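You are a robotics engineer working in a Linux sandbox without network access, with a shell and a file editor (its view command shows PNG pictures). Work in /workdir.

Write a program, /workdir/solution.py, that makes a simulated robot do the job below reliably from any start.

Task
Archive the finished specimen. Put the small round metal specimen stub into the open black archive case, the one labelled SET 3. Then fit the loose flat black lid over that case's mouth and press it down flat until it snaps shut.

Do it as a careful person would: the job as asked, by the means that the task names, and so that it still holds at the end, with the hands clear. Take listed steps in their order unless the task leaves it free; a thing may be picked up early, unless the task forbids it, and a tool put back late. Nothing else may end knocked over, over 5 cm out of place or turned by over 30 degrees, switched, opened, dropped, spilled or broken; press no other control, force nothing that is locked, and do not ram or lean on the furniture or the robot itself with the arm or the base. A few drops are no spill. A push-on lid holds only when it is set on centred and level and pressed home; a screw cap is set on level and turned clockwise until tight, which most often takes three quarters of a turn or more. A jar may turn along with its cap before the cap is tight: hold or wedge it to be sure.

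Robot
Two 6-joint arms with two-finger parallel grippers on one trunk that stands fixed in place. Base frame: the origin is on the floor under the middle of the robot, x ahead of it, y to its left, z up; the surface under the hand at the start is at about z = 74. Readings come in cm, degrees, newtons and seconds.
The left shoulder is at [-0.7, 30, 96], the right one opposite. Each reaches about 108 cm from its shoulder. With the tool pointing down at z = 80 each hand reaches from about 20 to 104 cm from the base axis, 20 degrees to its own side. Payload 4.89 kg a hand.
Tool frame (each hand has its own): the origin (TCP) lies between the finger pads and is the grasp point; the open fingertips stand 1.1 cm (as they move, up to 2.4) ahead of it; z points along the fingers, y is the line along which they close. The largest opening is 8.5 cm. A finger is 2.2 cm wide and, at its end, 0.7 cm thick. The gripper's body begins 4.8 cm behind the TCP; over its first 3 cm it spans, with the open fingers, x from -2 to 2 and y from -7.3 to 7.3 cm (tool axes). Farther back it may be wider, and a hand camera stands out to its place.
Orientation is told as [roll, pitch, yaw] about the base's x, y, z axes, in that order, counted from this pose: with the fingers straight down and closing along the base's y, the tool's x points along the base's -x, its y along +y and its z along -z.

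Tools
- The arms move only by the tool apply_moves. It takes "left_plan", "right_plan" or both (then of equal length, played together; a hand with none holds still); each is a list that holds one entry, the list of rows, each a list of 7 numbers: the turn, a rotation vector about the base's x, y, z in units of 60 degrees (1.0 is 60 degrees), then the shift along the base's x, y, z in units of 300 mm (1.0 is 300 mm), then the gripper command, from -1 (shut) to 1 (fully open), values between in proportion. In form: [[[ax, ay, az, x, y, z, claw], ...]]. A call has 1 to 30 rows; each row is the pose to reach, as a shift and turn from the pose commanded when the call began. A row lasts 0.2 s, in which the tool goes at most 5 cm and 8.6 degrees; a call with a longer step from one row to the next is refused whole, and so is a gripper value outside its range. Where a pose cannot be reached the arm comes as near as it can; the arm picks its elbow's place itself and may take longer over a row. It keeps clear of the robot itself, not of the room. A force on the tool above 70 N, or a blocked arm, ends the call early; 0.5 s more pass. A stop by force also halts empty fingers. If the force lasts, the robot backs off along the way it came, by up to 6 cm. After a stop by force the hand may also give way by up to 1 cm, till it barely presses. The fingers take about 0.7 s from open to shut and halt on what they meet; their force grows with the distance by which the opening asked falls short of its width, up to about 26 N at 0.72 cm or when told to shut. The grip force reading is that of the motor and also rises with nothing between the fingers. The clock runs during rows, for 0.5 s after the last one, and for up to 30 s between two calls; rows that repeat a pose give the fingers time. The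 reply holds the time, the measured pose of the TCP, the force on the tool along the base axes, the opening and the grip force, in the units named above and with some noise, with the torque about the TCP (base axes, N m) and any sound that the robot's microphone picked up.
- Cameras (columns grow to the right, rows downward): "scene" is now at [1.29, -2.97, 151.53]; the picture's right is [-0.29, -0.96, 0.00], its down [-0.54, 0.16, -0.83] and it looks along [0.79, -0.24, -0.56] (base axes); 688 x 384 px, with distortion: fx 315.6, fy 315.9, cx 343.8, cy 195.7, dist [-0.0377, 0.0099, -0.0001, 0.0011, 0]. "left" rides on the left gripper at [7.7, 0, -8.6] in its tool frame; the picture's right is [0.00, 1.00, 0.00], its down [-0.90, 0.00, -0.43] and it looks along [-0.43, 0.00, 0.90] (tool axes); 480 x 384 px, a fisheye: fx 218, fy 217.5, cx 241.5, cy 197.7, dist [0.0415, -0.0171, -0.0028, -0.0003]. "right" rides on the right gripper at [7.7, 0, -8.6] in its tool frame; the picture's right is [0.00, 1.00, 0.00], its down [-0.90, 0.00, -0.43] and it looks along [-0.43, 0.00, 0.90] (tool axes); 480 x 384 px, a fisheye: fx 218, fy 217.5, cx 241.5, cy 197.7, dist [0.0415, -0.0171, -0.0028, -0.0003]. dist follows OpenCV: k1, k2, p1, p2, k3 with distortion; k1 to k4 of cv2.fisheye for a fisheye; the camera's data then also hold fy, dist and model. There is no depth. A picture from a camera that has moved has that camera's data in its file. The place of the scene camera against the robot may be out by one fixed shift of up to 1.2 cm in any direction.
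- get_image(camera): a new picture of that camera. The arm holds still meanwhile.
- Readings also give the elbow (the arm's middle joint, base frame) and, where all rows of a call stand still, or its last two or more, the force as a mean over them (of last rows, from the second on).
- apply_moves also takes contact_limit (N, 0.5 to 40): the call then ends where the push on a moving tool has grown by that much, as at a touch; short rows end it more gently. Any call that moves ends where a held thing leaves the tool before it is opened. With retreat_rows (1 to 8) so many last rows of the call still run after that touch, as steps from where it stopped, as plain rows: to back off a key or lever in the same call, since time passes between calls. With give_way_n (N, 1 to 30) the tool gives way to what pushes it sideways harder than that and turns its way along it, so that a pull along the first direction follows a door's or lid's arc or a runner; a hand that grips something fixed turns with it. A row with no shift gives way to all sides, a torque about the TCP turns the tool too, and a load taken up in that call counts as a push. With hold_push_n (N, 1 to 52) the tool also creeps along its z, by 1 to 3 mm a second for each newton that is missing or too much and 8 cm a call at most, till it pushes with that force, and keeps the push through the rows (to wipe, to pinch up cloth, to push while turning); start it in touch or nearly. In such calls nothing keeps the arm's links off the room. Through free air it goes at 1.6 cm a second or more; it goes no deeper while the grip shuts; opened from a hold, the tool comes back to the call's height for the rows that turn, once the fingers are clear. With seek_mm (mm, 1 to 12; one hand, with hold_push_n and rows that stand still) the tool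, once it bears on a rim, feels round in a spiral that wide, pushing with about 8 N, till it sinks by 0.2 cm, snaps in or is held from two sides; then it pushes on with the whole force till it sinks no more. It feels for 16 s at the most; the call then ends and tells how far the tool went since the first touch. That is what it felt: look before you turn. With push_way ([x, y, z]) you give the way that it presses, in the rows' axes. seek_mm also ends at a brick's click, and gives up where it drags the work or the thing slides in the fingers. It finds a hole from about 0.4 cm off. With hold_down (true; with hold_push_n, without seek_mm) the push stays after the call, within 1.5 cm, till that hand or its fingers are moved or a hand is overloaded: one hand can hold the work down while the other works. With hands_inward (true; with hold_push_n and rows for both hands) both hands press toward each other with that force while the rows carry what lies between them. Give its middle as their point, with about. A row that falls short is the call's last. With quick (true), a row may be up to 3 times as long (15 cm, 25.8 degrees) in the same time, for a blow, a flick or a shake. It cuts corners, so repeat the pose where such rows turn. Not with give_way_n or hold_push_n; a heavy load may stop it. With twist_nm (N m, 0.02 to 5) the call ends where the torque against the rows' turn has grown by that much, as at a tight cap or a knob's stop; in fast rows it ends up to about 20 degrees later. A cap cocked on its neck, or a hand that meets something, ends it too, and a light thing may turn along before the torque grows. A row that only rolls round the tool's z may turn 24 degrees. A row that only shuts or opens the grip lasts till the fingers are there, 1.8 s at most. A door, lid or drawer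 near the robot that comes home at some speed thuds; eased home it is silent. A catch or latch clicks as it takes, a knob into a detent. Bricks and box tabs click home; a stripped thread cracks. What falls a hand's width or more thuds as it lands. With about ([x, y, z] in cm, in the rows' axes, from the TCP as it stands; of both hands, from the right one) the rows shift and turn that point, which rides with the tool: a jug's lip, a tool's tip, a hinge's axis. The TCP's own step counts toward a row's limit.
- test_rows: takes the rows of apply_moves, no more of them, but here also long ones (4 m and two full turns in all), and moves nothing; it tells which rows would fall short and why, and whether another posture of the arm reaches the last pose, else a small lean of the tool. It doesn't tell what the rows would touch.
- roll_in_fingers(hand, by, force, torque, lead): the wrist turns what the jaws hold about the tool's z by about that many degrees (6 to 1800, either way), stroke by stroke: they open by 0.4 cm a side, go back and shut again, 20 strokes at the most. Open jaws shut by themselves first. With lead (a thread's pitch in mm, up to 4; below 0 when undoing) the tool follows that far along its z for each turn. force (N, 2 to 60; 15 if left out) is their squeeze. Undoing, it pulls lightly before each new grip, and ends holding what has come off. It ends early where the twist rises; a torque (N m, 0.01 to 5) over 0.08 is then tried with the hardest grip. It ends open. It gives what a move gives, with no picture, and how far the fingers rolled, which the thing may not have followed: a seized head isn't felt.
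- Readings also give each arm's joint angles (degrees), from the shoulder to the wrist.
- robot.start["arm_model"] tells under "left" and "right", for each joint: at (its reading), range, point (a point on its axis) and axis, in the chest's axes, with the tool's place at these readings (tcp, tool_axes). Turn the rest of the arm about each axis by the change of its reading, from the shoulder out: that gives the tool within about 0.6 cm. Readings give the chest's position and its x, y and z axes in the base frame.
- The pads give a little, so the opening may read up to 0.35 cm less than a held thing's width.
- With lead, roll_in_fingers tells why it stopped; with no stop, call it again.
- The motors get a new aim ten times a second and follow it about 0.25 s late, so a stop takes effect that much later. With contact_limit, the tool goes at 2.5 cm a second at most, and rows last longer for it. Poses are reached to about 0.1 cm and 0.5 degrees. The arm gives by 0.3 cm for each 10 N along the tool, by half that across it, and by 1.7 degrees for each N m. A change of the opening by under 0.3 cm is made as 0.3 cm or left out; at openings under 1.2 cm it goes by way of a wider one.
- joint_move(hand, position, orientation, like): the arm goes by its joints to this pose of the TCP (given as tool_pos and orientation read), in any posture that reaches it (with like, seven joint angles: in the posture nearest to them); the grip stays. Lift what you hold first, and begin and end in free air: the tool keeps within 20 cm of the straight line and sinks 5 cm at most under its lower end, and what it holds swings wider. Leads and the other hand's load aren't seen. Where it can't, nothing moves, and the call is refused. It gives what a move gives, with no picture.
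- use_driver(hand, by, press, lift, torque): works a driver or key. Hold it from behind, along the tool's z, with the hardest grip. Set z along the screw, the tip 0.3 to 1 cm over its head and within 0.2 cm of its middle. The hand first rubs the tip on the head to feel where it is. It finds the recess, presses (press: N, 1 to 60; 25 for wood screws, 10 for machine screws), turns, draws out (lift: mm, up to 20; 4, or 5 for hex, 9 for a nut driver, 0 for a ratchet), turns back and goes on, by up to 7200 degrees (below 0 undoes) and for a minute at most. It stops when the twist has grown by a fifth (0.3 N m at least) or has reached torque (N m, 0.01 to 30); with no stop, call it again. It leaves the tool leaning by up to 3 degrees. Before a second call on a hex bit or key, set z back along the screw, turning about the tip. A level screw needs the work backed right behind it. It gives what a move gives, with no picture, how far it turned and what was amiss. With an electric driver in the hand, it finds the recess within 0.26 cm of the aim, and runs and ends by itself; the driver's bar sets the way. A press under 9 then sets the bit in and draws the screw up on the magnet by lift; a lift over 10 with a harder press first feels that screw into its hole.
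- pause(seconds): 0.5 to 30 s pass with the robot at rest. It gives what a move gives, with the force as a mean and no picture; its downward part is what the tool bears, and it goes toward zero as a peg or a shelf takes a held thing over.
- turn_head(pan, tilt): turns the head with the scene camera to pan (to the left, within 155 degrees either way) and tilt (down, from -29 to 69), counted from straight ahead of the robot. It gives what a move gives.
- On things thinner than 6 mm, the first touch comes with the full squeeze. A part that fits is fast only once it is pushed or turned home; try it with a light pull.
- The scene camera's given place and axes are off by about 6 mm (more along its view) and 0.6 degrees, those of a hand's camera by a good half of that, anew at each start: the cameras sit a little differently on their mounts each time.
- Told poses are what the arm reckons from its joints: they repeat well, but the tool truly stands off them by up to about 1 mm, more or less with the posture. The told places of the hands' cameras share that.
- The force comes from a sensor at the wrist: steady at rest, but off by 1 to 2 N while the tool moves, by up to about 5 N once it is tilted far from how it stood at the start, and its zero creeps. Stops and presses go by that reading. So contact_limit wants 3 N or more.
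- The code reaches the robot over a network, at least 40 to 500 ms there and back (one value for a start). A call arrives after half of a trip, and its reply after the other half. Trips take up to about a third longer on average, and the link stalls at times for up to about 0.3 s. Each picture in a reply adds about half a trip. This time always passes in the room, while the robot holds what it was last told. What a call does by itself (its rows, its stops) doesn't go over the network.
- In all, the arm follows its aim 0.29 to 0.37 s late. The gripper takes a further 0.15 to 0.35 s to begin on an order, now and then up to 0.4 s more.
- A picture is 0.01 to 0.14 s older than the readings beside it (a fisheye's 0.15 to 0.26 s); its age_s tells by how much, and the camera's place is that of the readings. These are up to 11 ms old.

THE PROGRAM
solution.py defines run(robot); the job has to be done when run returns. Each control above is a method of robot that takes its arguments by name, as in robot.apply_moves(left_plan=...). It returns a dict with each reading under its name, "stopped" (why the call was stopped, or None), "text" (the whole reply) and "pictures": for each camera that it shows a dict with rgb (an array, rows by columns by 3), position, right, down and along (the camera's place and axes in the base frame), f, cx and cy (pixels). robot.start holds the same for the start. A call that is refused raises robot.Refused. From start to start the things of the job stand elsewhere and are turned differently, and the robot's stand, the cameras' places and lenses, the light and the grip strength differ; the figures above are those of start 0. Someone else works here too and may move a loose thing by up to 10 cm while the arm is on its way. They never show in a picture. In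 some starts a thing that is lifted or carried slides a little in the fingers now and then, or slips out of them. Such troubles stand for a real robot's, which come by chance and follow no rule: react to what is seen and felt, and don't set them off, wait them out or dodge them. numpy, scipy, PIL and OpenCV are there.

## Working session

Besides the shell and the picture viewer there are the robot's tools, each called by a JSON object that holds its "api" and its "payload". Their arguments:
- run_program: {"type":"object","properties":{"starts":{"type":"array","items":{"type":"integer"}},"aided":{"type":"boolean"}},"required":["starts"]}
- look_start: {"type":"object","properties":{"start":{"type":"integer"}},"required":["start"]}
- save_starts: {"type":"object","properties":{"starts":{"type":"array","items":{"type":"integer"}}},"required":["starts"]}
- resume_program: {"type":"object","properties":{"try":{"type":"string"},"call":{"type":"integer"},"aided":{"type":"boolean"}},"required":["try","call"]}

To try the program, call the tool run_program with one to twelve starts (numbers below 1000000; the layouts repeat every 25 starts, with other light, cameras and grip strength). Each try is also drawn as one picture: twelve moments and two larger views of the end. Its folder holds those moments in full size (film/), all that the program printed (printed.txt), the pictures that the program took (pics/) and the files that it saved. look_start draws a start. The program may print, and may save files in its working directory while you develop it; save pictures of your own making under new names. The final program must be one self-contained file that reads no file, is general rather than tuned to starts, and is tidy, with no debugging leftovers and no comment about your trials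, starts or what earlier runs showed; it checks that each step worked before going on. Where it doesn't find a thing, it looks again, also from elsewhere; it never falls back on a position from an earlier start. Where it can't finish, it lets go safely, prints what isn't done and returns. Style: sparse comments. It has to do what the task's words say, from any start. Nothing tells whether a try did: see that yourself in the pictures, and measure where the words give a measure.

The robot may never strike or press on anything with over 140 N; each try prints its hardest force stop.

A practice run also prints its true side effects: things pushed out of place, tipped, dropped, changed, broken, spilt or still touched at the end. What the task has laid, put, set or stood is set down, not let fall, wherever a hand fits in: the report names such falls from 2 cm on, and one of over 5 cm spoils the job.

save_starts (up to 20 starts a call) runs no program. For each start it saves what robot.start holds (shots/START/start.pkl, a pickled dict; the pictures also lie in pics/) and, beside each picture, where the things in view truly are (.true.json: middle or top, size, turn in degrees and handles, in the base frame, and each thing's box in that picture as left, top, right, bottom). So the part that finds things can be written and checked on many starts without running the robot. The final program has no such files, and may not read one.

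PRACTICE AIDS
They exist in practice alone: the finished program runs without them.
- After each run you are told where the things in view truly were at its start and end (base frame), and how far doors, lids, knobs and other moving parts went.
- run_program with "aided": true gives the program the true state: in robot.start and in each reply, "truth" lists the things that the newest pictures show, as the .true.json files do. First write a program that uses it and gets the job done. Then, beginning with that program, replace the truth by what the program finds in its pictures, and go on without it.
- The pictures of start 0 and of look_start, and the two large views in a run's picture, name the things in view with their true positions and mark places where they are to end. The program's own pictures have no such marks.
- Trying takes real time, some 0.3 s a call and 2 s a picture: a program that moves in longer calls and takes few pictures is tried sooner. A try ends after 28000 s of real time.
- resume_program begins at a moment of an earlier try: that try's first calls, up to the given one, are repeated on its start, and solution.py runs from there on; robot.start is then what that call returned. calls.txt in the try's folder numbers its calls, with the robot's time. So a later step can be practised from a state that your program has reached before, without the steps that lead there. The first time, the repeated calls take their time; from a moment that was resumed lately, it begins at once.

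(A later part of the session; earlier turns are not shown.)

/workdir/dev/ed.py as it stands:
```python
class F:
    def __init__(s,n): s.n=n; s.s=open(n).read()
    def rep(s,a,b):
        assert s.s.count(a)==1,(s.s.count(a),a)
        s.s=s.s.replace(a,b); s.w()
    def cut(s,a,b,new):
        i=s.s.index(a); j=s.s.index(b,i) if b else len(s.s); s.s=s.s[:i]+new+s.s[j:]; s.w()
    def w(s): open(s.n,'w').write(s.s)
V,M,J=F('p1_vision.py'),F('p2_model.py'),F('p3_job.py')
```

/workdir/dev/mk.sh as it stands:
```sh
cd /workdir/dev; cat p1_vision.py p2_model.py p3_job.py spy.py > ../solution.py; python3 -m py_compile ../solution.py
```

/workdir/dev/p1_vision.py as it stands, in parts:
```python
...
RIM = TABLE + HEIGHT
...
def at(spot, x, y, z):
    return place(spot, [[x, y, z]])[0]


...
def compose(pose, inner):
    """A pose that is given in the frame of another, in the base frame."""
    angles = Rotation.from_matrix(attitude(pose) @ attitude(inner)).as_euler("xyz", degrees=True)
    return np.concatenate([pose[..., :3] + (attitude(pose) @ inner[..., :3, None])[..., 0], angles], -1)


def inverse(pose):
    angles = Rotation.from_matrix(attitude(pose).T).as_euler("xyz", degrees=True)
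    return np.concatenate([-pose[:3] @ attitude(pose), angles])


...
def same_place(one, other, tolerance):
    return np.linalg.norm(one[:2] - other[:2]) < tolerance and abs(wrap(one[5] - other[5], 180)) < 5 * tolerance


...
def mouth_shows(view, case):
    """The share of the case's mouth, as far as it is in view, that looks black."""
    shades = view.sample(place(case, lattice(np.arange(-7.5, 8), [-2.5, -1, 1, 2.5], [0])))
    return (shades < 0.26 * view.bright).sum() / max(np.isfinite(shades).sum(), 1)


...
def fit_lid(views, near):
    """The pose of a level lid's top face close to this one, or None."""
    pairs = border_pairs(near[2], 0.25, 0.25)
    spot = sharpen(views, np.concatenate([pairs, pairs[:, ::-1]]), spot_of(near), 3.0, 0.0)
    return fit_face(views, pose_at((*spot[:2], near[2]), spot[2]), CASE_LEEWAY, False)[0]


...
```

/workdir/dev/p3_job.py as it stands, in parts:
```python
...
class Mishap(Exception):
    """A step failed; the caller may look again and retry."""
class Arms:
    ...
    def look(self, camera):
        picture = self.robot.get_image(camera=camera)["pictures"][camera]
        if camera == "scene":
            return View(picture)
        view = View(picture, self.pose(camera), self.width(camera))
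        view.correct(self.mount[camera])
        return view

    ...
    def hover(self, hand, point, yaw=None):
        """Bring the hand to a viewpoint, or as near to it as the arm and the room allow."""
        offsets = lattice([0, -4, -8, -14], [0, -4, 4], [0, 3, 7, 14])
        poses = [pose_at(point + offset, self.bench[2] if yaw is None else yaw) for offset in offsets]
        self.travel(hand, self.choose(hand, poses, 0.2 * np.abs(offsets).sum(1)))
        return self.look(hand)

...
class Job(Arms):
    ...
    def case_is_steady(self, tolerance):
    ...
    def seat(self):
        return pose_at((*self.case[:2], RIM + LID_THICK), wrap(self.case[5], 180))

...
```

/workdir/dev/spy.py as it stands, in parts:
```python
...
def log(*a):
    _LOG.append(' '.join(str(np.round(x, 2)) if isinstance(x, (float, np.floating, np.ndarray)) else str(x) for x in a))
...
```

```bash
cd /workdir/dev; sed -n 1,520p p3_job.py
```

```text
STUB_OPENING = 5.2
STUB_SPHERES = [(-0.6, 0, 2.0, 0.8), (0.6, 0, 2.0, 0.8)]
STUB_LEAN = {"left": 0, "right": -20}
STUB_LEVEL = TABLE + STUB_HEIGHT / 2
LID_LEVELS = (TABLE + STAND_HEIGHT + LID_THICK, TABLE + LID_THICK)
DEEP_BITES, SHALLOW_BITE, ASIDE = (2.8, 2.0, 1.2), 0.48, 2.4
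GRIP_WIDTHS = {"stub": (1.5, 3.3), "lid": (6.75, 7.5)}
SIDE_VIEWS = ((2, 13, 5), (2, -13, 5), (2, 15, 9), (-2, 12, 5), (-2, -16, 12), (2, 18, 13), (-8, 16, 10))
PARKING = {"left": (12, 72, 114), "right": (12, 6, 116)}
OTHER = {"left": "right", "right": "left"}
VIEWPOINTS = (("left", 26, 58, 113), ("left", 10, 56, 104), ("left", 22, 84, 110),
              ("right", 5, 40, 104), ("right", 12, 22, 110), ("right", 14, 4, 112), ("right", 30, 8, 112))


class Mishap(Exception):
    """A step failed; the caller may look again and retry."""


class Arms:
    """Moves the hands round the known obstacles and takes their pictures."""

    def __init__(self, robot):
        self.robot, self.state = robot, robot.start
        self.opening = {hand: OPEN for hand in SIDE}
        self.load = {hand: None for hand in SIDE}
        self.mount = {hand: np.zeros(6) for hand in SIDE}
        self.bench = self.case = self.lid = self.held = self.perch = None
        self.snapped = False

    def pose(self, hand):
        return np.array([*self.state[hand + "_tool_pos"], *self.state[hand + "_orientation"]])

    def width(self, hand):
        return self.state[hand + "_width"]

    def look(self, camera):
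        picture = self.robot.get_image(camera=camera)["pictures"][camera]
        if camera == "scene":
            return View(picture)
        view = View(picture, self.pose(camera), self.width(camera))
        view.correct(self.mount[camera])
        return view

    def boxes(self, *without, above=TABLE):
        boxes = {name: (self.bench, *box) for name, box in FIXTURES.items()}
        if self.case is not None:
            boxes["case"] = slab(spot_of(self.case), TABLE, RIM + LID_THICK)
        if self.lid is not None:
            boxes["lid"] = slab(spot_of(self.lid), TABLE, self.lid[2])
        return [box for name, box in boxes.items() if name not in without and box[2][2] > above + 0.3]

    def shape(self, hand):
        spheres = hand_spheres(self.width(hand))
        if self.load[hand] == "stub":
            return np.vstack([spheres, STUB_SPHERES])
        if self.load[hand] == "lid":
            edges = place(self.held, lattice(np.linspace(-8.1, 8.1, 7), [-3.2, 3.2], [-0.3])) @ FINGERS_DOWN
            return np.vstack([spheres, np.column_stack([edges, np.full(len(edges), 0.5)])])
        return spheres

    def choose(self, hand, poses, costs=0.0, shape=None, need=0.8, above=TABLE):
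        """The pose with the best balance of clearance and cost, or None if none is clear."""
        gaps = clearance(hand, np.array(poses), self.shape(hand) if shape is None else shape, self.boxes(above=above))
        return pick(poses, gaps, costs, need)

    def play(self, hand, poses, **options):
        start = self.pose(hand)
        turns = Rotation.from_matrix(attitude(poses) @ attitude(start).T).as_rotvec(degrees=True)
        claw = np.full(len(poses), 2 * self.opening[hand] / OPEN - 1)
        rows = np.column_stack([turns / 60, (poses[:, :3] - start[:3]) / 30, claw])
        reply = self.state = self.robot.apply_moves(**{hand + "_plan": [rows.tolist()]}, **options)
        self.snapped |= "snap" in str(reply.get("heard"))
        load = self.load[hand]
        if load and reply["stopped"]:
            self.state = self.robot.pause(seconds=1.0)
        if load and not GRIP_WIDTHS[load][0] < self.width(hand) < GRIP_WIDTHS[load][1]:
            self.load[hand] = None
            self.dropped(load, self.pose(hand))
            raise Mishap(f"the {load} slipped out of the {hand} hand")
        if "leant on" in reply["text"]:
            raise Mishap(f"the {hand} arm touched something")
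        return reply

    def dropped(self, thing, pose):
        pass

    def move(self, hand, goal):
        for _ in range(2):
            start = self.pose(hand)
            count = int(1.6 * max(np.linalg.norm(goal[:3] - start[:3]) / 4.4, np.abs(goal[3:] - start[3:]).sum() / 7.5)) + 2
            ease = (1 - np.cos(np.linspace(0, np.pi, count + 1)[1:, None])) / 2
            for poses in np.array_split(start + ease * (goal - start), (count + 29) // 30):
                if self.play(hand, poses)["stopped"] or np.linalg.norm(self.state[hand + "_contact_force"]) > 10:
                    self.perch = self.perch or (hand, start)
                    raise Mishap(f"the {hand} arm met something on its way")
            if stride(self.pose(hand), goal) < 0.6:
                return
        raise Mishap(f"the {hand} arm did not get where it was sent")

    def plan(self, hand, goal):
        return route(hand, self.pose(hand), goal, self.shape(hand), self.boxes(), self.bench, bool(self.load[hand]))

    def travel(self, hand, goal):
        if goal is None or self.choose(hand, [goal], need=0.0) is None:
            raise Mishap(f"no clear pose for the {hand} hand")
        self.perch, way = None, self.plan(hand, goal)
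        if way is None:
            raise Mishap(f"no clear way for the {hand} hand")
        for corner in way:
            if stride(self.pose(hand), corner) > 0.4:
                self.move(hand, corner)
        self.perch = hand, goal

    def back_off(self):
        """Return to where the last planned way ended, which is in free air."""
        perch, self.perch = self.perch, None
        if perch is not None and stride(self.pose(perch[0]), perch[1]) > 0.6:
            self.move(*perch)

    def settle(self, hand, goal, tolerance):
        for _ in range(4):
            self.move(hand, goal)
            if np.linalg.norm(self.pose(hand)[:2] - goal[:2]) < tolerance:
                break

    def feel(self, hand, goal, step=0.25):
        """Go slowly to the goal and tell whether a touch ended the move first."""
        start = self.pose(hand)
        poses = between(start, goal, min(30, int(stride(start, goal) / step) + 1))
        return bool(self.play(hand, poses, contact_limit=3.5)["stopped"])

    def stay(self, hand, rows, **options):
        return self.play(hand, np.array([self.pose(hand)] * rows), **options)

    def fingers(self, hand, opening):
        if opening != self.opening[hand]:
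            self.opening[hand], self.load[hand] = opening, None
            self.stay(hand, 2)

    def grasp(self, hand, thing):
        before = self.opening[hand]
        self.fingers(hand, 0.0)
        low, high = GRIP_WIDTHS[thing]
        if not low < self.width(hand) < high:
            self.fingers(hand, before)
            raise Mishap(f"the {hand} hand missed the {thing}")
        self.load[hand] = thing

    def hover(self, hand, point, yaw=None):
        """Bring the hand to a viewpoint, or as near to it as the arm and the room allow."""
        offsets = lattice([0, -4, -8, -14], [0, -4, 4], [0, 3, 7, 14])
        poses = [pose_at(point + offset, self.bench[2] if yaw is None else yaw) for offset in offsets]
        self.travel(hand, self.choose(hand, poses, 0.2 * np.abs(offsets).sum(1)))
        return self.look(hand)

    def park(self, hand):
        self.travel(hand, pose_at(at(self.bench, *PARKING[hand]), self.bench[2]))


def grip_on_lid(x, lean, bite):
    """The hand's pose in the lid's frame, holding it at x with the fingertips this far below its top."""
    depth = bite - corner_drop(lean)
    return backed(pose_at((x - max(depth - 0.3, -0.6) * np.tan(np.radians(lean)), 0, -depth), 0, lean), tip_reach(WIDTH))


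def pick(options, gaps, costs, need):
    merit = np.where(gaps > need, np.minimum(gaps, 3.0) - costs, -np.inf)
    return options[merit.argmax()] if np.isfinite(merit.max()) else None


class Job(Arms):
    def __init__(self, robot):
        super().__init__(robot)
        self.stub = self.lost_at = self.lid_home = None
        self.letdowns = []
        self.stored = self.stub_in_doubt = False

    def dropped(self, thing, pose):
        self.lost_at = backed(pose, -2)[:3]
        log("LOST", thing, local(self.bench, self.lost_at))
        if thing == "stub":
            x, y, z = local(spot_of(self.case), self.lost_at)
            outside = max(abs(x) - LENGTH / 2, abs(y) - WIDTH / 2)
            self.stub, self.stored, self.stub_in_doubt = None, outside < 0 and z < RIM, outside < 8 and z > RIM
        elif same_place(compose(pose, self.held), self.case, 4.0):
            self.lid = compose(pose, self.held) * [1, 1, 0, 0, 0, 1] + self.seat() * [0, 0, 1, 0, 0, 0]

    def locate_bench(self):
        views = [self.look(camera) for camera in ("scene", "left", "right")]
        for pan in (0, -25, 25, None):
            bench, score = find_bench(views)
            if score > 0.15:
                self.bench = bench
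                return views
            if pan is not None:
                self.state = self.robot.turn_head(pan=pan, tilt=42)
                views[0] = self.look("scene")
        raise Mishap("the bench was not found")

    def survey(self):
        views = self.locate_bench()
        for hand in SIDE:
            if self.pose(hand)[2] < 119:
                self.move(hand, shifted(self.pose(hand), UP * (120 - self.pose(hand)[2])))
        left = self.hover("left", at(self.bench, *VIEWPOINTS[0][1:]))
        right = [self.hover("right", at(self.bench, x, y, 116)) for x, y in ((12, 22), (22, 7))]
        self.bench, score = find_bench([left] + right, self.bench)
        spot = find_case(right + views[:1], self.bench)
        self.case = pose_at((*spot[:2], RIM), spot[2])
        self.lid, lid_score = find_lid(right, self.lid_spots(), LID_LEVELS)
        log("bench", self.bench, score, "case", self.case, "lid", self.lid, lid_score)
        stub, score = self.spot_stub(left)
        self.stub = stub if score > 0.3 else None
        self.calibrate(right[1])
        for view in right:
            view.correct(self.mount["right"])
        self.bench, _ = find_bench(right, self.bench)
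        log("bench", self.bench)

    def lid_spots(self):
        return off_shut_cases(self.bench, bench_spots(self.bench, np.arange(0, BENCH_DEPTH), np.arange(0, 40), np.arange(-90, 90, 7.5)))

    def look_into_case(self):
        """Measure the case from straight above its mouth."""
        for height in (10, 10, 14, 7):
            yaw = wrap(self.case[5], 180)
            view = self.hover("right", at((*self.case[:2], yaw), 3, 0, RIM + height), yaw)
            case = measure_case(view, self.bench, self.case)
            log("into", case)
            if case is None:
                spot = find_case([view, self.hover("right", at(self.bench, 20, 10, 116))], self.bench)
                self.case = pose_at((*spot[:2], RIM), spot[2])
                continue
            steady, self.case = np.linalg.norm(case[:2] - self.case[:2]) < 1.5, case
            if steady:
                return view
        raise Mishap("the open case was not found")

    def calibrate(self, far):
        """Find the right camera's mounting error from views of the rim with the wrist turned."""
        views = [self.look_into_case()]
        for side in (-90, 90):
            poses = [pose_at(at((*self.case[:2], self.case[5] + side), 5, 0, RIM + z), wrap(self.case[5] + side)) for z in (9, 13, 18)]
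            pose = self.choose("right", poses, np.arange(3) * 0.3, need=1.5)
            if pose is not None and abs(pose[5]) < 135:
                self.travel("right", pose)
                views.append(self.look("right"))
        yaw = wrap(self.case[5], 180)
        views.append(self.hover("right", at((*self.case[:2], yaw), 2, 12, RIM + 7), yaw))
        case, error = fit_face(views + [far], self.case, CASE_LEEWAY, True, calibrate=True)
        log("calibrated", len(views), case, error)
        if case is not None:
            self.case, self.mount["right"] = case, error

    def spot_stub(self, view, near=None):
        """The likeliest stub in the view, lying any way up, and its score."""
        surfaces = [(self.bench, (0, 0, 0), (BENCH_DEPTH, BENCH_SPAN, TABLE), 0), (self.bench, *FIXTURES["shut cases"])]
        surfaces += [] if self.lid is None else [slab(spot_of(self.lid), TABLE, self.lid[2])]
        best = None, 0.0
        for surface in surfaces:
            for *point, score in stub_candidates(view, surface, self.boxes(above=surface[2][2]), near):
                if score > best[1] and sum(np.linalg.norm(point - other) < 1.5 for other in self.letdowns) < 2:
                    best = np.array(point), score
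        log("spot stub", *best)
        return best

    def search_stub(self):
        """Look round from where the stub was last known; None if there is no sign of it."""
        viewpoints = [(hand, at(self.bench, *point)) for hand, *point in VIEWPOINTS]
        if self.lost_at is not None:
            hand = "left" if local(self.bench, self.lost_at)[1] > 44 else "right"
            viewpoints.append((hand, np.array([*self.lost_at[:2], TABLE + 26])))
            viewpoints.sort(key=lambda item: np.linalg.norm((item[1] - self.lost_at)[:2]))
        best = None, 0.18
        for hand, point in viewpoints:
            self.park(OTHER[hand])
            self.fingers(hand, OPEN)
            best = max(best, self.spot_stub(self.hover(hand, point)), key=lambda item: item[1])
            if best[1] > 0.3:
                break
        return best[0]

    def stub_grasp(self, hand, need):
        poses, costs, surface = [], [], self.stub[2] - STUB_HEIGHT / 2
        for yaw, pitch in lattice(np.arange(-120, 121, 15), [0, -10, 10, -20, 20, -30]):
            tip = at((*self.stub[:2], yaw), -0.018 * pitch, 0, surface + 0.12 + corner_drop(pitch))
            poses.append(backed(pose_at(tip, yaw, pitch), tip_reach(2 * STUB_RADIUS)))
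            costs.append(0.03 * abs(pitch - STUB_LEAN[hand]) + 0.003 * abs(yaw))
        return self.choose(hand, poses, np.array(costs), hand_spheres(STUB_OPENING), need, surface)

    def stub_hand(self):
        for hand, need in (("right", 1.5), ("left", 0.6), ("right", 0.3)):
            grasp = self.stub_grasp(hand, need)
            if grasp is not None:
                return hand, grasp
        self.forget_stub()
        raise Mishap("no hand can get at the stub")

    def forget_stub(self):
        self.letdowns.append(self.stub)
        self.stub, self.lost_at = None, self.stub

    def measure_stub(self, hand):
        view = self.look(hand)
        if not self.mount[hand].any():
            self.mount[hand] = mounting_error(view.lens, view.tool, view.width)
            view.correct(self.mount[hand])
        seen = upright_stub(view, self.stub)
        log("ring", seen, self.mount[hand][:3])
        if seen is None:
            seen, score = self.spot_stub(view, self.stub)
            if score < 0.18:
                self.forget_stub()
                raise Mishap("the stub is not where it was seen")
        return seen

    def pick_stub(self):
        for _ in range(4):
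            hand, grasp = self.stub_hand()
            self.park(OTHER[hand])
            self.fingers(hand, STUB_OPENING)
            self.travel(hand, backed(grasp, 6))
            seen = self.measure_stub(hand)
            shift, self.stub = seen - self.stub, seen
            if np.linalg.norm(shift) < 0.8:
                break
        else:
            raise Mishap("the stub does not stay in one place")
        grasp = shifted(grasp, shift)
        self.move(hand, backed(grasp, 3.6))
        self.letdowns.append(self.stub)
        if self.feel(hand, grasp, 0.4) and stride(self.pose(hand), grasp) > 0.5:
            raise Mishap("a finger met something beside the stub")
        self.grasp(hand, "stub")
        self.letdowns, self.stub_in_doubt = [], False
        self.held, self.perch = compose(inverse(grasp), pose_at(self.stub, grasp[5])), None
        self.move(hand, shifted(grasp, 1.5 * UP))

    def set_down(self, hand, places, costs=0.0):
        """Lower the load at the best of these places until it touches, and let go. Gives its pose there."""
        goal = self.choose(hand, [shifted(compose(place, inverse(self.held)), 1.5 * UP) for place in places], costs)
        self.travel(hand, goal)
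        if not self.feel(hand, shifted(goal, -2.4 * UP), 0.15):
            raise Mishap(f"the {self.load[hand]} did not touch down")
        self.fingers(hand, min(self.width(hand) + 2, OPEN))
        self.perch, left = None, compose(self.pose(hand), self.held)
        self.move(hand, backed(self.pose(hand), 6))
        return left

    def set_stub_down(self, hand):
        """Set the stub down in front of the binder, where both hands reach it."""
        options = lattice([8.0, 6.0], [45.0, 48.0], [0, -30, -60, -90, 30])
        places = [pose_at(at(self.bench, x, y, STUB_LEVEL), yaw) for x, y, yaw in options]
        costs = 0.003 * np.abs(options[:, 2] - self.pose(hand)[5]) + 0.1 * (options[:, 1] - options[:, 0])
        self.stub = np.array([*self.set_down(hand, places, costs)[:2], STUB_LEVEL])

    def insertion(self):
        """The deepest clear pose in the case, with the fingers closing along its length."""
        tilts = [0, -4, 4, -8, 8, -12, 12]
        options = lattice([-90, 90], tilts, tilts, [0, 1.5, 3, 4.5, 6], [0, -1, 1, -2.5, 2.5])
        poses = np.array([pose_at(at(spot_of(self.case), along, 0, RIM - 3 + rise + 0.07 * max(abs(pitch), abs(roll))),
                                  wrap(self.case[5] + side), pitch, roll) for side, pitch, roll, rise, along in options])
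        poses[:, :3] += 4.4 * tool_axes(poses)[:, :, 2]
        costs = 0.06 * np.abs(options[:, 1:3]).sum(1) + 0.35 * options[:, 3] + 0.2 * np.abs(options[:, 4]) + 0.001 * options[:, 0]
        shape, gaps = np.vstack([hand_spheres(3.6), STUB_SPHERES]), []
        for back in (0, 3, 6, 10):
            stage = poses - back * np.pad(tool_axes(poses)[:, :, 2], ((0, 0), (0, 3)))
            fits = (clearance("right", stage, shape, walls(spot_of(self.case))) > 0.55) & (np.abs(poses[:, 5]) < 135)
            gaps.append(np.where(fits, clearance("right", stage, shape, self.boxes("case")), -9))
        goal = pick(poses, 2.5 * np.min(gaps, 0), costs, 0.0)
        if goal is None:
            raise Mishap("the hand cannot get into the case")
        return goal

    def case_is_steady(self, tolerance):
        case = measure_case(self.look("right"), self.bench, self.case)
        log("case check", case)
        if case is None:
            return False
        steady = same_place(case, self.case, tolerance)
        if not steady:
            self.case = case
        return steady

    def carry_low(self, top):
        """Carry the stub low to the foot of the case, well in from the bench's edges, if there is such a way."""
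        points = place(self.bench, lattice(np.arange(9, 18, 2), np.arange(9, 27, 2), [TABLE + 8.7]))
        poses = np.array([pose_at(point, yaw) for point in points for yaw in (top[5], 0)])
        gaps = clearance("right", poses, self.shape("right"), self.boxes())
        costs = 0.4 * np.array([stride(pose, top) for pose in poses]) - np.minimum(gaps, 2.5)
        for pose in [poses[i] for i in np.argsort(costs) if gaps[i] > 1.2][:12:2]:
            way = self.plan("right", pose)
            if way is not None and max(corner[2] for corner in way) < pose[2] + 1:
                return self.travel("right", pose)

    def insert_stub(self):
        goal = self.insertion()
        top = backed(goal, RIM + 7 - goal[2])
        log("insertion", goal)
        self.carry_low(top)
        self.travel("right", top)
        if not self.case_is_steady(0.4):
            self.look_into_case()
            raise Mishap("the case is not where it was seen")
        if self.feel("right", backed(goal, RIM + 1.5 - goal[2]), 0.5):
            raise Mishap("the hand met the rim")
        if not self.case_is_steady(0.8):
            raise Mishap("the hand is not in the case's mouth")
        self.feel("right", goal, 0.4)
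        self.fingers("right", 3.6)
        self.stored = True
        self.back_off()

    def store_stub(self):
        for _ in range(3):
            if self.stored:
                return
            if not any(self.load.values()):
                if self.stub is None:
                    self.stub = self.search_stub()
                if self.stub is None and self.stub_in_doubt:
                    print("The stub slipped out over the case and lies nowhere round it: taken to be inside.")
                    self.stored = True
                    return
                if self.stub is None:
                    raise Mishap("the stub was not found")
                self.pick_stub()
                self.stub = None
            if self.load["left"]:
                self.set_stub_down("left")
            else:
                return self.insert_stub()
        raise Mishap("the stub could not be passed to the right hand")

    def seat(self):
        return pose_at((*self.case[:2], RIM + LID_THICK), wrap(self.case[5], 180))

    def search_lid(self):
        self.lid = None
        views = [self.hover("right", at(self.bench, x, y, 116)) for x, y in ((12, 22), (22, 7))]
        self.lid, score = find_lid(views, self.lid_spots(), LID_LEVELS)
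        log("search lid", self.lid, score)

    def measure_lid(self):
        """Look at the lid from straight above where it is thought to lie."""
        yaw = wrap(self.lid[5], 180)
        self.fingers("right", OPEN)
        self.lid = fit_lid([self.hover("right", at((*self.lid[:2], yaw), 1.5, 0, self.lid[2] + 7), yaw)], self.lid)
        log("lid", self.lid)
        if self.lid is None:
            raise Mishap("the lid is not where it was seen")
        self.lid[5] = wrap(self.lid[5], 180)

    def lid_grip(self, bites, targets):
        """The hand's pose in the lid's frame and the target to lay the lid at, chosen for room at both ends."""
        choices, gaps, costs = [], [], []
        for bite in bites:
            options = lattice(np.arange(0, -37, -4), [0, -1, -2, -3])
            grips = np.array([grip_on_lid(x, pitch, bite) for pitch, x in options])
            here = clearance("right", compose(self.lid, grips), hand_spheres(OPEN), self.boxes("lid", above=self.lid[2] - bite + 0.3))
            for rank, target in enumerate(targets):
                there = clearance("right", compose(target, grips), hand_spheres(WIDTH + 0.4), self.boxes("lid", "case", above=target[2] - bite + 0.3))
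                choices += [(grip, target) for grip in grips]
                gaps += list(np.minimum(np.minimum(here + 0.2, there), 1.3))
                costs += list(options @ [-0.02, -0.25] - 0.8 * bite + 0.04 * rank)
        choice = pick(choices, np.array(gaps), np.array(costs), 0.4)
        log("grip", choice, max(gaps))
        if choice is None:
            raise Mishap("the hand has no room to take the lid")
        return choice

    def take_lid(self, grip):
        grasp = compose(self.lid, grip)
        above = shifted(grasp, (2.3 - min(grip[2], 1.5)) * UP)
        self.travel("right", shifted(above, 1.5 * UP))
        self.settle("right", above, 0.15)
        lid, self.lid = self.lid, None
        if self.feel("right", grasp) and stride(self.pose("right"), grasp) > 0.4:
            raise Mishap("a finger met something beside the lid")
        self.grasp("right", "lid")
        # The pads centre the lid and square it up.
        self.held, self.perch = compose(inverse(self.pose("right")), lid) * [1, 0, 1, 0, 1, 0], None

    def lid_poses(self, offsets):
        """Clear poses that hold the lid level and in line with the case, at these offsets from its seat."""
        for offset in offsets:
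            pose = compose(compose(self.seat(), pose_at(offset)), inverse(self.held))
            if self.choose("right", [pose], need=0.5) is not None:
                yield pose

    def watch_case(self):
        """Look past the held lid; if the case has been moved, measure it anew from two viewpoints."""
        views = []
        for pose in self.lid_poses(SIDE_VIEWS):
            self.travel("right", pose)
            view = self.look("right")
            view.held_lid = compose(view.tool, self.held)
            case = measure_case(view, self.bench, self.case)
            log("side", case)
            if case is None:
                continue
            if same_place(case, self.case, 0.5):
                both = fit_face(views + [view], case, CASE_LEEWAY, True)[0] if views else self.case
                self.case = case if both is None else both
                return
            self.case, views = case, [view]
        raise Mishap("the case was not seen beside the lid")

    def lay_lid(self, target, height):
        """Lower the lid onto the rim from this height and let go."""
        goal = compose(target, inverse(self.held))
        self.settle("right", shifted(goal, height * UP), 0.07)
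        self.perch = "right", shifted(goal, (height + 2) * UP)
        if not self.feel("right", shifted(goal, -0.7 * UP), 0.1):
            raise Mishap("the lid did not meet the case")
        log("seat", self.pose("right") - goal)
        self.fingers("right", WIDTH + 0.4)
        self.lid = target
```

```bash
cd /workdir/dev; sed -n 520,620p p3_job.py; cat sm.py lg.sh mkx.sh show.py; ls /workdir; ls /workdir/* | head -80
```

```text
        self.lid = target
        self.back_off()

    def fetch_lid(self):
        """Carry the lid in a deep grip and lay it on the rim a little aside, with one finger in the mouth."""
        self.look_into_case()
        self.measure_lid()
        if self.lid_home is None:
            self.lid_home = self.lid
        bites = [bite for bite in (*DEEP_BITES, SHALLOW_BITE) if self.lid[2] - bite > TABLE + 0.1]
        grip, target = self.lid_grip(bites, [compose(self.seat(), pose_at((x, y, 0))) for x in (0, -2, -4) for y in (ASIDE, -ASIDE)])
        offset, rise = compose(inverse(self.seat()), target), target[2] + 5 - self.lid[2]
        self.take_lid(grip)
        self.move("right", shifted(self.pose("right"), 3.5 * UP))
        self.travel("right", shifted(self.pose("right"), (rise - 3.5) * UP))
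        self.watch_case()
        self.travel("right", next(self.lid_poses([offset[:3] + 4.5 * UP]), None))
        self.lay_lid(compose(self.seat(), offset), 3.0)

    def centre_lid(self):
        """Take the lid by the very fingertips, which stay above the rim, and shift it onto its seat."""
        self.take_lid(self.lid_grip([SHALLOW_BITE], [self.seat()])[0])
        self.move("right", shifted(self.pose("right"), 0.6 * UP))
        self.lay_lid(self.seat(), 0.6)

    def lid_is_seated(self):
        return abs(self.lid[2] - RIM - LID_THICK) < 0.3 and same_place(self.lid, self.case, 0.35)

    def press_lid(self):
        """Press on the lid's middle with shut fingers, harder each time, until it snaps."""
        options = lattice([0, -1, -2, -3], [0, -3, -6, -9], [0, -3, -6])
        poses = [backed(compose(self.lid, pose_at((x, 0, 2), 0, pitch, roll)), tip_reach(0)) for x, pitch, roll in options]
        self.fingers("right", 0.0)
        self.travel("right", self.choose("right", poses, np.abs(options) @ [0.5, 0.15, 0.25], above=self.lid[2]))
        if not self.feel("right", shifted(self.pose("right"), -2.6 * UP), 0.15):
            self.lid = None
            raise Mishap("the fingers did not meet the lid")
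        for force in (20, 34, 50):
            if not self.snapped:
                self.stay("right", 6, hold_push_n=force, push_way=[0, 0, -1])
        self.stay("right", 6, hold_push_n=1.5, push_way=[0, 0, -1])
        self.back_off()

    def shut_case(self):
        if self.snapped:
            return
        if self.load["right"]:
            self.lid = self.set_down("right", [self.lid_home])
        if self.lid is None:
            self.search_lid()
        self.fingers("right", OPEN)
        if self.lid[2] < RIM:
            self.fetch_lid()
        self.measure_lid()
        if not self.lid_is_seated():
            self.centre_lid()
            self.measure_lid()
        if not self.lid_is_seated():
            raise Mishap("the lid does not lie square on the case")
        self.press_lid()
        if not self.snapped:
            raise Mishap("the lid did not snap")

    def withdraw(self):
        """Set down what is still held and take both hands out of the way."""
        for hand in SIDE:
            if self.load[hand] == "stub":
                self.set_stub_down(hand)
            elif self.load[hand] == "lid":
                self.set_down(hand, [self.lid_home])
            if self.bench is not None:
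                self.park(hand)

    def attempt(self, step, tries):
        for _ in range(tries):
            try:
                self.back_off()
                step()
                return True
            except (Mishap, self.robot.Refused) as trouble:
                log("MISHAP", trouble)
                print(f"Trouble: {trouble}.")
        return False


def run(robot):
    job = Job(robot)
    if job.attempt(job.survey, 3) and job.attempt(job.store_stub, 12):
        job.attempt(job.shut_case, 8)
    if not job.attempt(job.withdraw, 3):
        print("Not done: the hands are not back out of the way.")
    if not job.stored:
        print("Not done: the stub is not in the case.")
    print("Done: the stub is in the case and the lid has snapped shut." if job.snapped else "Not done: the lid is not fitted.")
# one-line summaries of runs: sm.py prefix
import sys,glob,re,pickle,numpy as np
for d in sorted(glob.glob(f'/workdir/runs/{sys.argv[1]}_start*'),key=lambda p:int(p.split('start')[-1])):
    if not glob.glob(d+'/log.txt'): continue
    L=open(d+'/log.txt').read().split('\n'); out=[]; t0=None; dist=0; last=None
    for l in L:
        m=re.match(r'\s+#(\d+) t([\d.]+) (\w*) ([lr]) \[(.*?)\] \[(.*?)\] w([\d.]+) g([\d.-]+)',l)
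        if m and m[3]=='':
            p=np.array(eval(m[5])); w=float(m[7]); g=float(m[8]); t=float(m[2])
            if t0 is not None: dist+=np.linalg.norm(p-last)
            if 'left the tool' in l: out.append(f'SLIP#{m[1]} {m[4]} {t-t0:.1f}s {dist:.0f}cm'); t0=None
            elif g>15 and w>1.4:
                if t0 is None: t0=t; dist=0
            else: t0=None
            last=p
            if 'snap' in l: out.append('snap '+re.search(r'F\[.*?\]',l)[0].split()[-1][:-1])
        if l.startswith('LOST'): out[-1:]=[(out[-1] if out else '')+' '+re.sub(r'\s+',' ',l[5:])]
        if l.startswith('MISHAP') and 'slipped' not in l: out.append('!'+l[7:])
        if l.startswith('seat'): out.append(re.sub(r'\s+',' ',l))
        if l.startswith('Traceback'): out.append('CRASH')
    print(d.split('/')[-1],'; '.join(out))
# lg.sh run [from [to]] : compact log
awk -v a=${2:-0} -v b=${3:-9999} '/^ *#[0-9]/{n=substr($1,2)+0} n>=a&&n<=b' /workdir/runs/$1/log.txt | grep -v ' image \(left\|right\)$XXX' | sed -e 's/, / /g; s/  */ /g; s/the force on the tool changed by as much.*/TOUCH/; s/stopped in row/row/; s/(\(left\|right\) hand)://; s/\[.contact_limit.\]/CL/' | cut -c1-170
cd /workdir/dev; (cat p1_vision.py p2_model.py p3_job.py; echo; cat $1; cat spy.py) > ../solution.py; python3 -m py_compile ../solution.py
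import sys,pickle,cv2,numpy as np
# show.py run:call[:cam] ...
ims=[]
for a in sys.argv[1:]:
    a=a.split(':'); r=pickle.load(open(f'/workdir/runs/{a[0]}/rec.pkl','rb'))
    for c in a[1].split(','):
        P=r[int(c)][2]['pictures']; p=P[a[2]] if len(a)>2 else list(P.values())[0]
        im=(255*(p['rgb']/255.)**.6).astype(np.uint8)[...,::-1]; im=cv2.resize(im,(600,480),interpolation=cv2.INTER_CUBIC)
        cv2.putText(im,f'{a[0]}:{c}',(2,14),0,.5,(0,255,255)); ims.append(im)
n=3 if len(ims)>4 or len(ims)==3 else 2
while len(ims)%n: ims.append(0*ims[0])
cv2.imwrite('/workdir/pics/o.png',np.vstack([np.hstack(ims[i:i+n]) for i in range(0,len(ims),n)]))
__pycache__
dev
dump.py
pics
runs
shots
solution.py
start0
/workdir/dump.py
/workdir/solution.py

/workdir/__pycache__:
solution.cpython-313.pyc

/workdir/dev:
a.txt
b.txt
cam.py
close.pkl
e1.py
e2.py
e3.py
e4.py
e5.py
e6.py
e7.py
e8.py
e9.py
ed.py
h.py
lay.py
layouts.pkl
lg.sh
lib0.py
mk.sh
mke.py
mkx.sh
p1_024.txt
p1_old.txt
p1_vision.py
p2_model.py
p2_old.txt
p3_024.txt
p3_job.py
p3_old.txt
room.py
room2.py
room3.py
room4.py
room5.py
show.py
sm.py
spy.py
stubdata.pkl
stubdet.py
t1.py
t10.py
t11.py
t12.py
t13.py
t14.py
t15.py
t16.py
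t17.py
t18.py
t2.py
t20.py
t21.py
t22.py
t23.py
t24.py
t25.py
t3.py
t4.py
t5.py
t6.py
t7.py
t8.py
t9.py
x1.py
x2.py
x3.py
x4.py

/workdir/pics:
m0.png
m1.png
m2.png
```

```bash
cd /workdir/dev; cat > e10.py <<'EOF'
from ed import *
J.rep('''        if not self.case_is_steady(0.8):
            raise Mishap("the hand is not in the case's mouth")
''','''        if mouth_shows(self.look("right"), self.case) < 0.7:
            raise Mishap("the hand is not in the case's mouth")
''')
J.rep('''    def case_is_steady(self, tolerance):''','''    def case_is_steady(self):''')
J.rep('''same_place(case, self.case, tolerance)''','''same_place(case, self.case, 0.4)''')
J.rep('''self.case_is_steady(0.4)''','''self.case_is_steady()''')
J.rep('''        self.lid = fit_lid([self.hover("right", at((*self.lid[:2], yaw), 1.5, 0, self.lid[2] + 7), yaw)], self.lid)
        log("lid", self.lid)
''','''        view = self.hover("right", at((*self.lid[:2], yaw), 1.5, 0, self.lid[2] + 7), yaw)
        bare = self.lid[2] > RIM and mouth_shows(view, self.case) > 0.75
        self.lid = None if bare else fit_lid([view], self.lid)
        log("lid", self.lid, None if self.lid is None else compose(inverse(self.seat()), self.lid), mouth_shows(view, self.case))
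''')
EOF
python3 e10.py; bash mk.sh; ls /workdir/runs | tail -8
```

```text
027_start10
027_start13
028_start0
028_start10
028_start13
028_start16
028_start2
028_start5
```

{"api": "run_program", "payload": {"starts": [0,2,5,10,13,16]}}

```text
start 0: the program ran to its end; ended at 192 s after 93 calls; force stops 0; side effects: none; picture: runs/029_start0/film.png
truly, at the start (base frame, cm): specimen stub middle [84.7, 21.2, 74.9], turned 99.0 degrees; slide archive case middle [75.0, -17.4, 83.2], turned -90.0 degrees; sputter coater lid middle [62.8, -54.5, 115.4], turned to -0.0 degrees (shut 0.0, open 88.0); sputter coater power switch middle [44.3, -45.0, 88.5], turned to -0.0 degrees (shut 0.0, open 36.0); slide archive case lid middle [75.0, -9.2, 92.7], turned -90.0 degrees; slide archive case lid middle [75.0, -1.0, 92.7], turned -90.0 degrees
truly, at the end (base frame, cm): specimen stub middle [75.8, -17.4, 75.5], turned -109.0 degrees; slide archive case middle [75.0, -17.4, 83.2], turned -90.0 degrees; slide archive case lid middle [75.0, -17.4, 92.7], turned -91.0 degrees; slide archive case lid middle [75.0, -9.2, 92.7], turned -90.0 degrees; sputter coater lid middle [62.8, -54.5, 115.4], turned to -0.0 degrees (shut 0.0, open 88.0); slide archive case lid middle [75.0, -1.0, 92.7], turned -90.0 degrees; sputter coater power switch middle [44.3, -45.0, 88.5], turned to -0.0 degrees (shut 0.0, open 36.0); slide archive case middle [75.0, -9.2, 83.2], turned -90.0 degrees; printed sheet middle [59.0, 37.0, 74.0], its own corners [[49.7, 22.0, 74.1], [71.2, 24.2, 74.0], [68.3, 52.0, 74.0], [46.8, 49.7, 74.0]], 100% lying open; ring binder middle [69.0, 9.5, 88.5], turned -90.0 degrees; filament box middle [54.0, -5.0, 75.7], turned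 0.0 degrees; slide archive case middle [75.0, -1.0, 83.2], turned -90.0 degrees
truly, parts that move: sputter coater lid turns from 0 (shut) to 88 (open) degrees: -0 at the start, -0 to -0 on the way, -0 at the end; sputter coater power switch turns from 0 (shut) to 36 (open) degrees: -0 at the start, -0 to -0 on the way, -0 at the end; plastic tower top drawer slides from 0 (shut) to 260 (open) mm: 0 at the start, 0 to 0 on the way, 0 at the end; sputter coater pump button slides from 0 (shut) to 3 (open) mm: -0 at the start, -0 to -0 on the way, -0 at the end; sputter coater timer knob turns from 0 (shut) to 180 (open) degrees: 0 at the start, 0 to 0 on the way, 0 at the end
Done: the stub is in the case and the lid has snapped shut.

start 2: the program ran to its end; ended at 208 s after 106 calls; force stops 0; side effects: none; picture: runs/029_start2/film.png
truly, at the start (base frame, cm): specimen stub middle [95.6, 33.3, 74.9], turned 17.0 degrees; slide archive case middle [77.8, -25.1, 83.2], turned 81.0 degrees; sputter coater lid middle [72.8, -59.5, 115.4], turned to -0.0 degrees (shut 0.0, open 88.0); sputter coater power switch middle [54.3, -50.0, 88.5], turned to -0.0 degrees (shut 0.0, open 36.0); slide archive case lid middle [85.0, -14.2, 92.7], turned -90.0 degrees
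truly, at the end (base frame, cm): specimen stub middle [78.7, -26.0, 75.5], turned -139.0 degrees; slide archive case middle [77.8, -25.1, 83.2], turned 81.0 degrees; slide archive case lid middle [77.8, -25.1, 92.7], turned -100.0 degrees; slide archive case lid middle [85.0, -14.2, 92.7], turned -90.0 degrees; sputter coater lid middle [72.8, -59.5, 115.4], turned to -0.0 degrees (shut 0.0, open 88.0); slide archive case lid middle [85.0, -6.0, 92.7], turned -90.0 degrees; sputter coater power switch middle [54.3, -50.0, 88.5], turned to -0.0 degrees (shut 0.0, open 36.0); slide archive case middle [85.0, -14.2, 83.2], turned -90.0 degrees; printed sheet middle [69.0, 32.0, 74.0], its own corners [[59.7, 17.0, 74.1], [81.2, 19.2, 74.0], [78.3, 47.0, 74.0], [56.8, 44.7, 74.0]], 100% lying open; ring binder middle [79.0, 4.5, 88.5], turned -90.0 degrees; filament box middle [64.0, -10.0, 75.7], turned 0.0 degrees; slide archive case middle [85.0, -6.0, 83.2], turned -90.0 degrees
truly, parts that move: sputter coater lid turns from 0 (shut) to 88 (open) degrees: -0 at the start, -0 to -0 on the way, -0 at the end; sputter coater power switch turns from 0 (shut) to 36 (open) degrees: -0 at the start, -0 to -0 on the way, -0 at the end; sputter coater timer knob turns from 0 (shut) to 180 (open) degrees: 0 at the start, 0 to 0 on the way, 0 at the end; sputter coater pump button slides from 0 (shut) to 3 (open) mm: -0 at the start, -0 to -0 on the way, -0 at the end; plastic tower top drawer slides from 0 (shut) to 260 (open) mm: 0 at the start, 0 to 0 on the way, 0 at the end
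Trouble: the stub slipped out of the right hand.
Done: the stub is in the case and the lid has snapped shut.

start 5: the program ran to its end; ended at 728 s after 276 calls; force stops 0; side effects: none; picture: runs/029_start5/film.png
truly, at the start (base frame, cm): specimen stub middle [67.7, 17.4, 74.9], turned -62.0 degrees; slide archive case middle [82.4, -24.1, 83.2], turned 84.0 degrees; sputter coater lid middle [67.8, -54.5, 115.4], turned to -0.0 degrees (shut 0.0, open 88.0); sputter coater power switch middle [49.3, -45.0, 88.5], turned to -0.0 degrees (shut 0.0, open 36.0); ring binder middle [74.0, 9.5, 88.5], turned -90.0 degrees; slide archive case lid middle [80.0, -1.0, 92.7], turned -90.0 degrees; sputter coater timer knob middle [49.7, -57.0, 88.0], turned to 0.0 degrees (shut 0.0, open 180.0); sputter coater pump button middle [41.8, -48.0, 80.7], slid to -0.0 (shut 0.0, open 0.3); slide archive case lid middle [80.0, -9.2, 92.7], turned -90.0 degrees; slide archive case lid middle [59.0, -5.0, 77.8], turned -90.0 degrees
truly, at the end (base frame, cm): 
truly, parts that move: sputter coater lid turns from 0 (shut) to 88 (open) degrees: -0 at the start, -0 to -0 on the way, -0 at the end; sputter coater power switch turns from 0 (shut) to 36 (open) degrees: -0 at the start, -0 to -0 on the way, -0 at the end; sputter coater timer knob turns from 0 (shut) to 180 (open) degrees: 0 at the start, 0 to 0 on the way, 0 at the end; sputter coater pump button slides from 0 (shut) to 3 (open) mm: -0 at the start, -0 to -0 on the way, -0 at the end; plastic tower top drawer slides from 0 (shut) to 260 (open) mm: 0 at the start, 0 to 0 on the way, 0 at the end
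Trouble: the stub slipped out of the right hand.
Trouble: the stub slipped out of the right hand.
Trouble: the stub is not where it was seen.
Trouble: the stub is not where it was seen.
Trouble: the stub is not where it was seen.
Trouble: the stub is not where it was seen.
Trouble: the stub is not where it was seen.
Trouble: the stub is not where it was seen.
Trouble: no hand can get at the stub.
Trouble: the stub is not where it was seen.
Trouble: the stub is not where it was seen.
Trouble: no hand can get at the stub.
Not done: the stub is not in the case.
Not done: the lid is not fitted.

start 10: the program ran to its end; ended at 398 s after 171 calls; force stops 0; side effects: none; picture: runs/029_start10/film.png
truly, at the start (base frame, cm): specimen stub middle [74.6, 8.6, 74.9], turned -20.0 degrees; slide archive case middle [79.4, -34.6, 83.2], turned 88.0 degrees; sputter coater power switch middle [54.3, -55.0, 88.5], turned to -0.0 degrees (shut 0.0, open 36.0); sputter coater lid middle [72.8, -64.5, 115.4], turned to -0.0 degrees (shut 0.0, open 88.0); sputter coater pump button middle [46.7, -58.0, 80.7], slid to -0.0 (shut 0.0, open 0.3); sputter coater timer knob middle [54.7, -67.0, 88.0], turned to 0.0 degrees (shut 0.0, open 180.0)
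truly, at the end (base frame, cm): specimen stub middle [73.9, -20.8, 74.9], turned -57.0 degrees; slide archive case middle [79.4, -34.6, 83.2], turned 88.0 degrees; slide archive case lid middle [85.0, -19.2, 92.7], turned -90.0 degrees; sputter coater lid middle [72.8, -64.5, 115.4], turned to -0.0 degrees (shut 0.0, open 88.0); slide archive case lid middle [85.0, -11.0, 92.7], turned -90.0 degrees; sputter coater power switch middle [54.3, -55.0, 88.5], turned to -0.0 degrees (shut 0.0, open 36.0); slide archive case middle [85.0, -19.2, 83.2], turned -90.0 degrees; printed sheet middle [69.0, 27.0, 74.0], its own corners [[59.7, 12.0, 74.1], [81.2, 14.2, 74.0], [78.3, 42.0, 74.0], [56.8, 39.7, 74.0]], 100% lying open; slide archive case lid middle [63.6, -12.9, 77.8], turned -64.0 degrees; ring binder middle [79.0, -0.5, 88.5], turned -90.0 degrees; filament box middle [64.0, -15.0, 75.7], turned 0.0 degrees; slide archive case middle [85.0, -11.0, 83.2], turned -90.0 degrees
truly, parts that move: sputter coater power switch turns from 0 (shut) to 36 (open) degrees: -0 at the start, -0 to -0 on the way, -0 at the end; sputter coater lid turns from 0 (shut) to 88 (open) degrees: -0 at the start, -0 to -0 on the way, -0 at the end; sputter coater pump button slides from 0 (shut) to 3 (open) mm: -0 at the start, -0 to -0 on the way, -0 at the end; sputter coater timer knob turns from 0 (shut) to 180 (open) degrees: 0 at the start, 0 to 0 on the way, 0 at the end; plastic tower top drawer slides from 0 (shut) to 260 (open) mm: 0 at the start, 0 to 0 on the way, 0 at the end
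Trouble: the left hand missed the stub.
Trouble: the stub slipped out of the right hand.
Trouble: no hand can get at the stub.
Trouble: no hand can get at the stub.
Trouble: no hand can get at the stub.
Trouble: the right hand missed the stub.
Trouble: the right hand missed the stub.
Trouble: the stub is not where it was seen.
Trouble: no hand can get at the stub.
Trouble: no hand can get at the stub.
Trouble: the stub is not where it was seen.
Trouble: no hand can get at the stub.
Not done: the stub is not in the case.
Not done: the lid is not fitted.

start 13: the program ran to its end; ended at 206 s after 104 calls; force stops 0; side effects: none; picture: runs/029_start13/film.png
truly, at the start (base frame, cm): specimen stub middle [86.3, 38.3, 74.9], turned -180.0 degrees; slide archive case middle [54.0, -25.2, 83.2], turned 74.0 degrees; sputter coater lid middle [62.8, -59.5, 115.4], turned to -0.0 degrees (shut 0.0, open 88.0); sputter coater power switch middle [44.3, -50.0, 88.5], turned to -0.0 degrees (shut 0.0, open 36.0); ring binder middle [69.0, 4.5, 88.5], turned -90.0 degrees; sputter coater timer knob middle [44.7, -62.0, 88.0], turned to 0.0 degrees (shut 0.0, open 180.0); slide archive case lid middle [75.0, -14.2, 92.7], turned -90.0 degrees; slide archive case lid middle [75.0, -6.0, 92.7], turned -90.0 degrees; sputter coater pump button middle [36.7, -53.0, 80.7], slid to -0.0 (shut 0.0, open 0.3)
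truly, at the end (base frame, cm): specimen stub middle [55.8, -25.6, 75.2], turned -138.0 degrees; slide archive case middle [54.0, -25.2, 83.2], turned 74.0 degrees; slide archive case lid middle [54.0, -25.2, 92.7], turned -106.0 degrees; slide archive case lid middle [75.0, -14.2, 92.7], turned -90.0 degrees; sputter coater lid middle [62.8, -59.5, 115.4], turned to -0.0 degrees (shut 0.0, open 88.0); slide archive case lid middle [75.0, -6.0, 92.7], turned -90.0 degrees; sputter coater power switch middle [44.3, -50.0, 88.5], turned to -0.0 degrees (shut 0.0, open 36.0); slide archive case middle [75.0, -14.2, 83.2], turned -90.0 degrees; printed sheet middle [59.0, 32.0, 74.0], its own corners [[49.7, 17.0, 74.1], [71.2, 19.2, 74.0], [68.3, 47.0, 74.0], [46.8, 44.7, 74.0]], 100% lying open; ring binder middle [69.0, 4.5, 88.5], turned -90.0 degrees; filament box middle [54.0, -10.0, 75.7], turned 0.0 degrees; slide archive case middle [75.0, -6.0, 83.2], turned -90.0 degrees
truly, parts that move: sputter coater lid turns from 0 (shut) to 88 (open) degrees: -0 at the start, -0 to -0 on the way, -0 at the end; sputter coater power switch turns from 0 (shut) to 36 (open) degrees: -0 at the start, -0 to -0 on the way, -0 at the end; sputter coater timer knob turns from 0 (shut) to 180 (open) degrees: 0 at the start, 0 to 0 on the way, 0 at the end; sputter coater pump button slides from 0 (shut) to 3 (open) mm: -0 at the start, -0 to -0 on the way, -0 at the end; sputter coater coat button slides from 0 (shut) to 3 (open) mm: -0 at the start, -0 to -0 on the way, -0 at the end; plastic tower top drawer slides from 0 (shut) to 260 (open) mm: 0 at the start, 0 to 0 on the way, 0 at the end
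Trouble: the stub slipped out of the right hand.
Trouble: the stub slipped out of the right hand.
Done: the stub is in the case and the lid has snapped shut.

start 16: the program ran to its end; ended at 186 s after 94 calls; force stops 0; side effects: none; picture: runs/029_start16/film.png
truly, at the start (base frame, cm): specimen stub middle [74.5, 22.2, 74.9], turned -175.0 degrees; slide archive case middle [54.5, -28.2, 83.2], turned -116.0 degrees; sputter coater lid middle [62.8, -64.5, 115.4], turned to -0.0 degrees (shut 0.0, open 88.0); sputter coater power switch middle [44.3, -55.0, 88.5], turned to -0.0 degrees (shut 0.0, open 36.0); slide archive case lid middle [75.0, -19.2, 92.7], turned -90.0 degrees
truly, at the end (base frame, cm): specimen stub middle [55.9, -31.1, 75.5], turned -147.0 degrees; slide archive case middle [54.4, -28.1, 83.2], turned -116.0 degrees; slide archive case lid middle [54.4, -28.1, 92.7], turned -116.0 degrees; slide archive case lid middle [75.0, -19.2, 92.7], turned -90.0 degrees; sputter coater lid middle [62.8, -64.5, 115.4], turned to -0.0 degrees (shut 0.0, open 88.0); slide archive case lid middle [75.0, -11.0, 92.7], turned -90.0 degrees; sputter coater power switch middle [44.3, -55.0, 88.5], turned to -0.0 degrees (shut 0.0, open 36.0); slide archive case middle [75.0, -19.2, 83.2], turned -90.0 degrees; printed sheet middle [59.0, 27.0, 74.0], its own corners [[49.7, 12.0, 74.1], [71.2, 14.3, 74.0], [68.3, 42.0, 74.0], [46.8, 39.7, 74.0]], 100% lying open; ring binder middle [69.0, -0.5, 88.5], turned -90.0 degrees; filament box middle [54.0, -15.0, 75.7], turned 0.0 degrees; slide archive case middle [75.0, -11.0, 83.2], turned -90.0 degrees
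truly, parts that move: sputter coater lid turns from 0 (shut) to 88 (open) degrees: -0 at the start, -0 to -0 on the way, -0 at the end; sputter coater power switch turns from 0 (shut) to 36 (open) degrees: -0 at the start, -0 to -0 on the way, -0 at the end; sputter coater pump button slides from 0 (shut) to 3 (open) mm: -0 at the start, -0 to -0 on the way, -0 at the end; sputter coater timer knob turns from 0 (shut) to 180 (open) degrees: 0 at the start, 0 to 0 on the way, 0 at the end; sputter coater coat button slides from 0 (shut) to 3 (open) mm: -0 at the start, -0 to -0 on the way, -0 at the end; plastic tower top drawer slides from 0 (shut) to 260 (open) mm: 0 at the start, 0 to 0 on the way, 0 at the end
Done: the stub is in the case and the lid has snapped shut.
```

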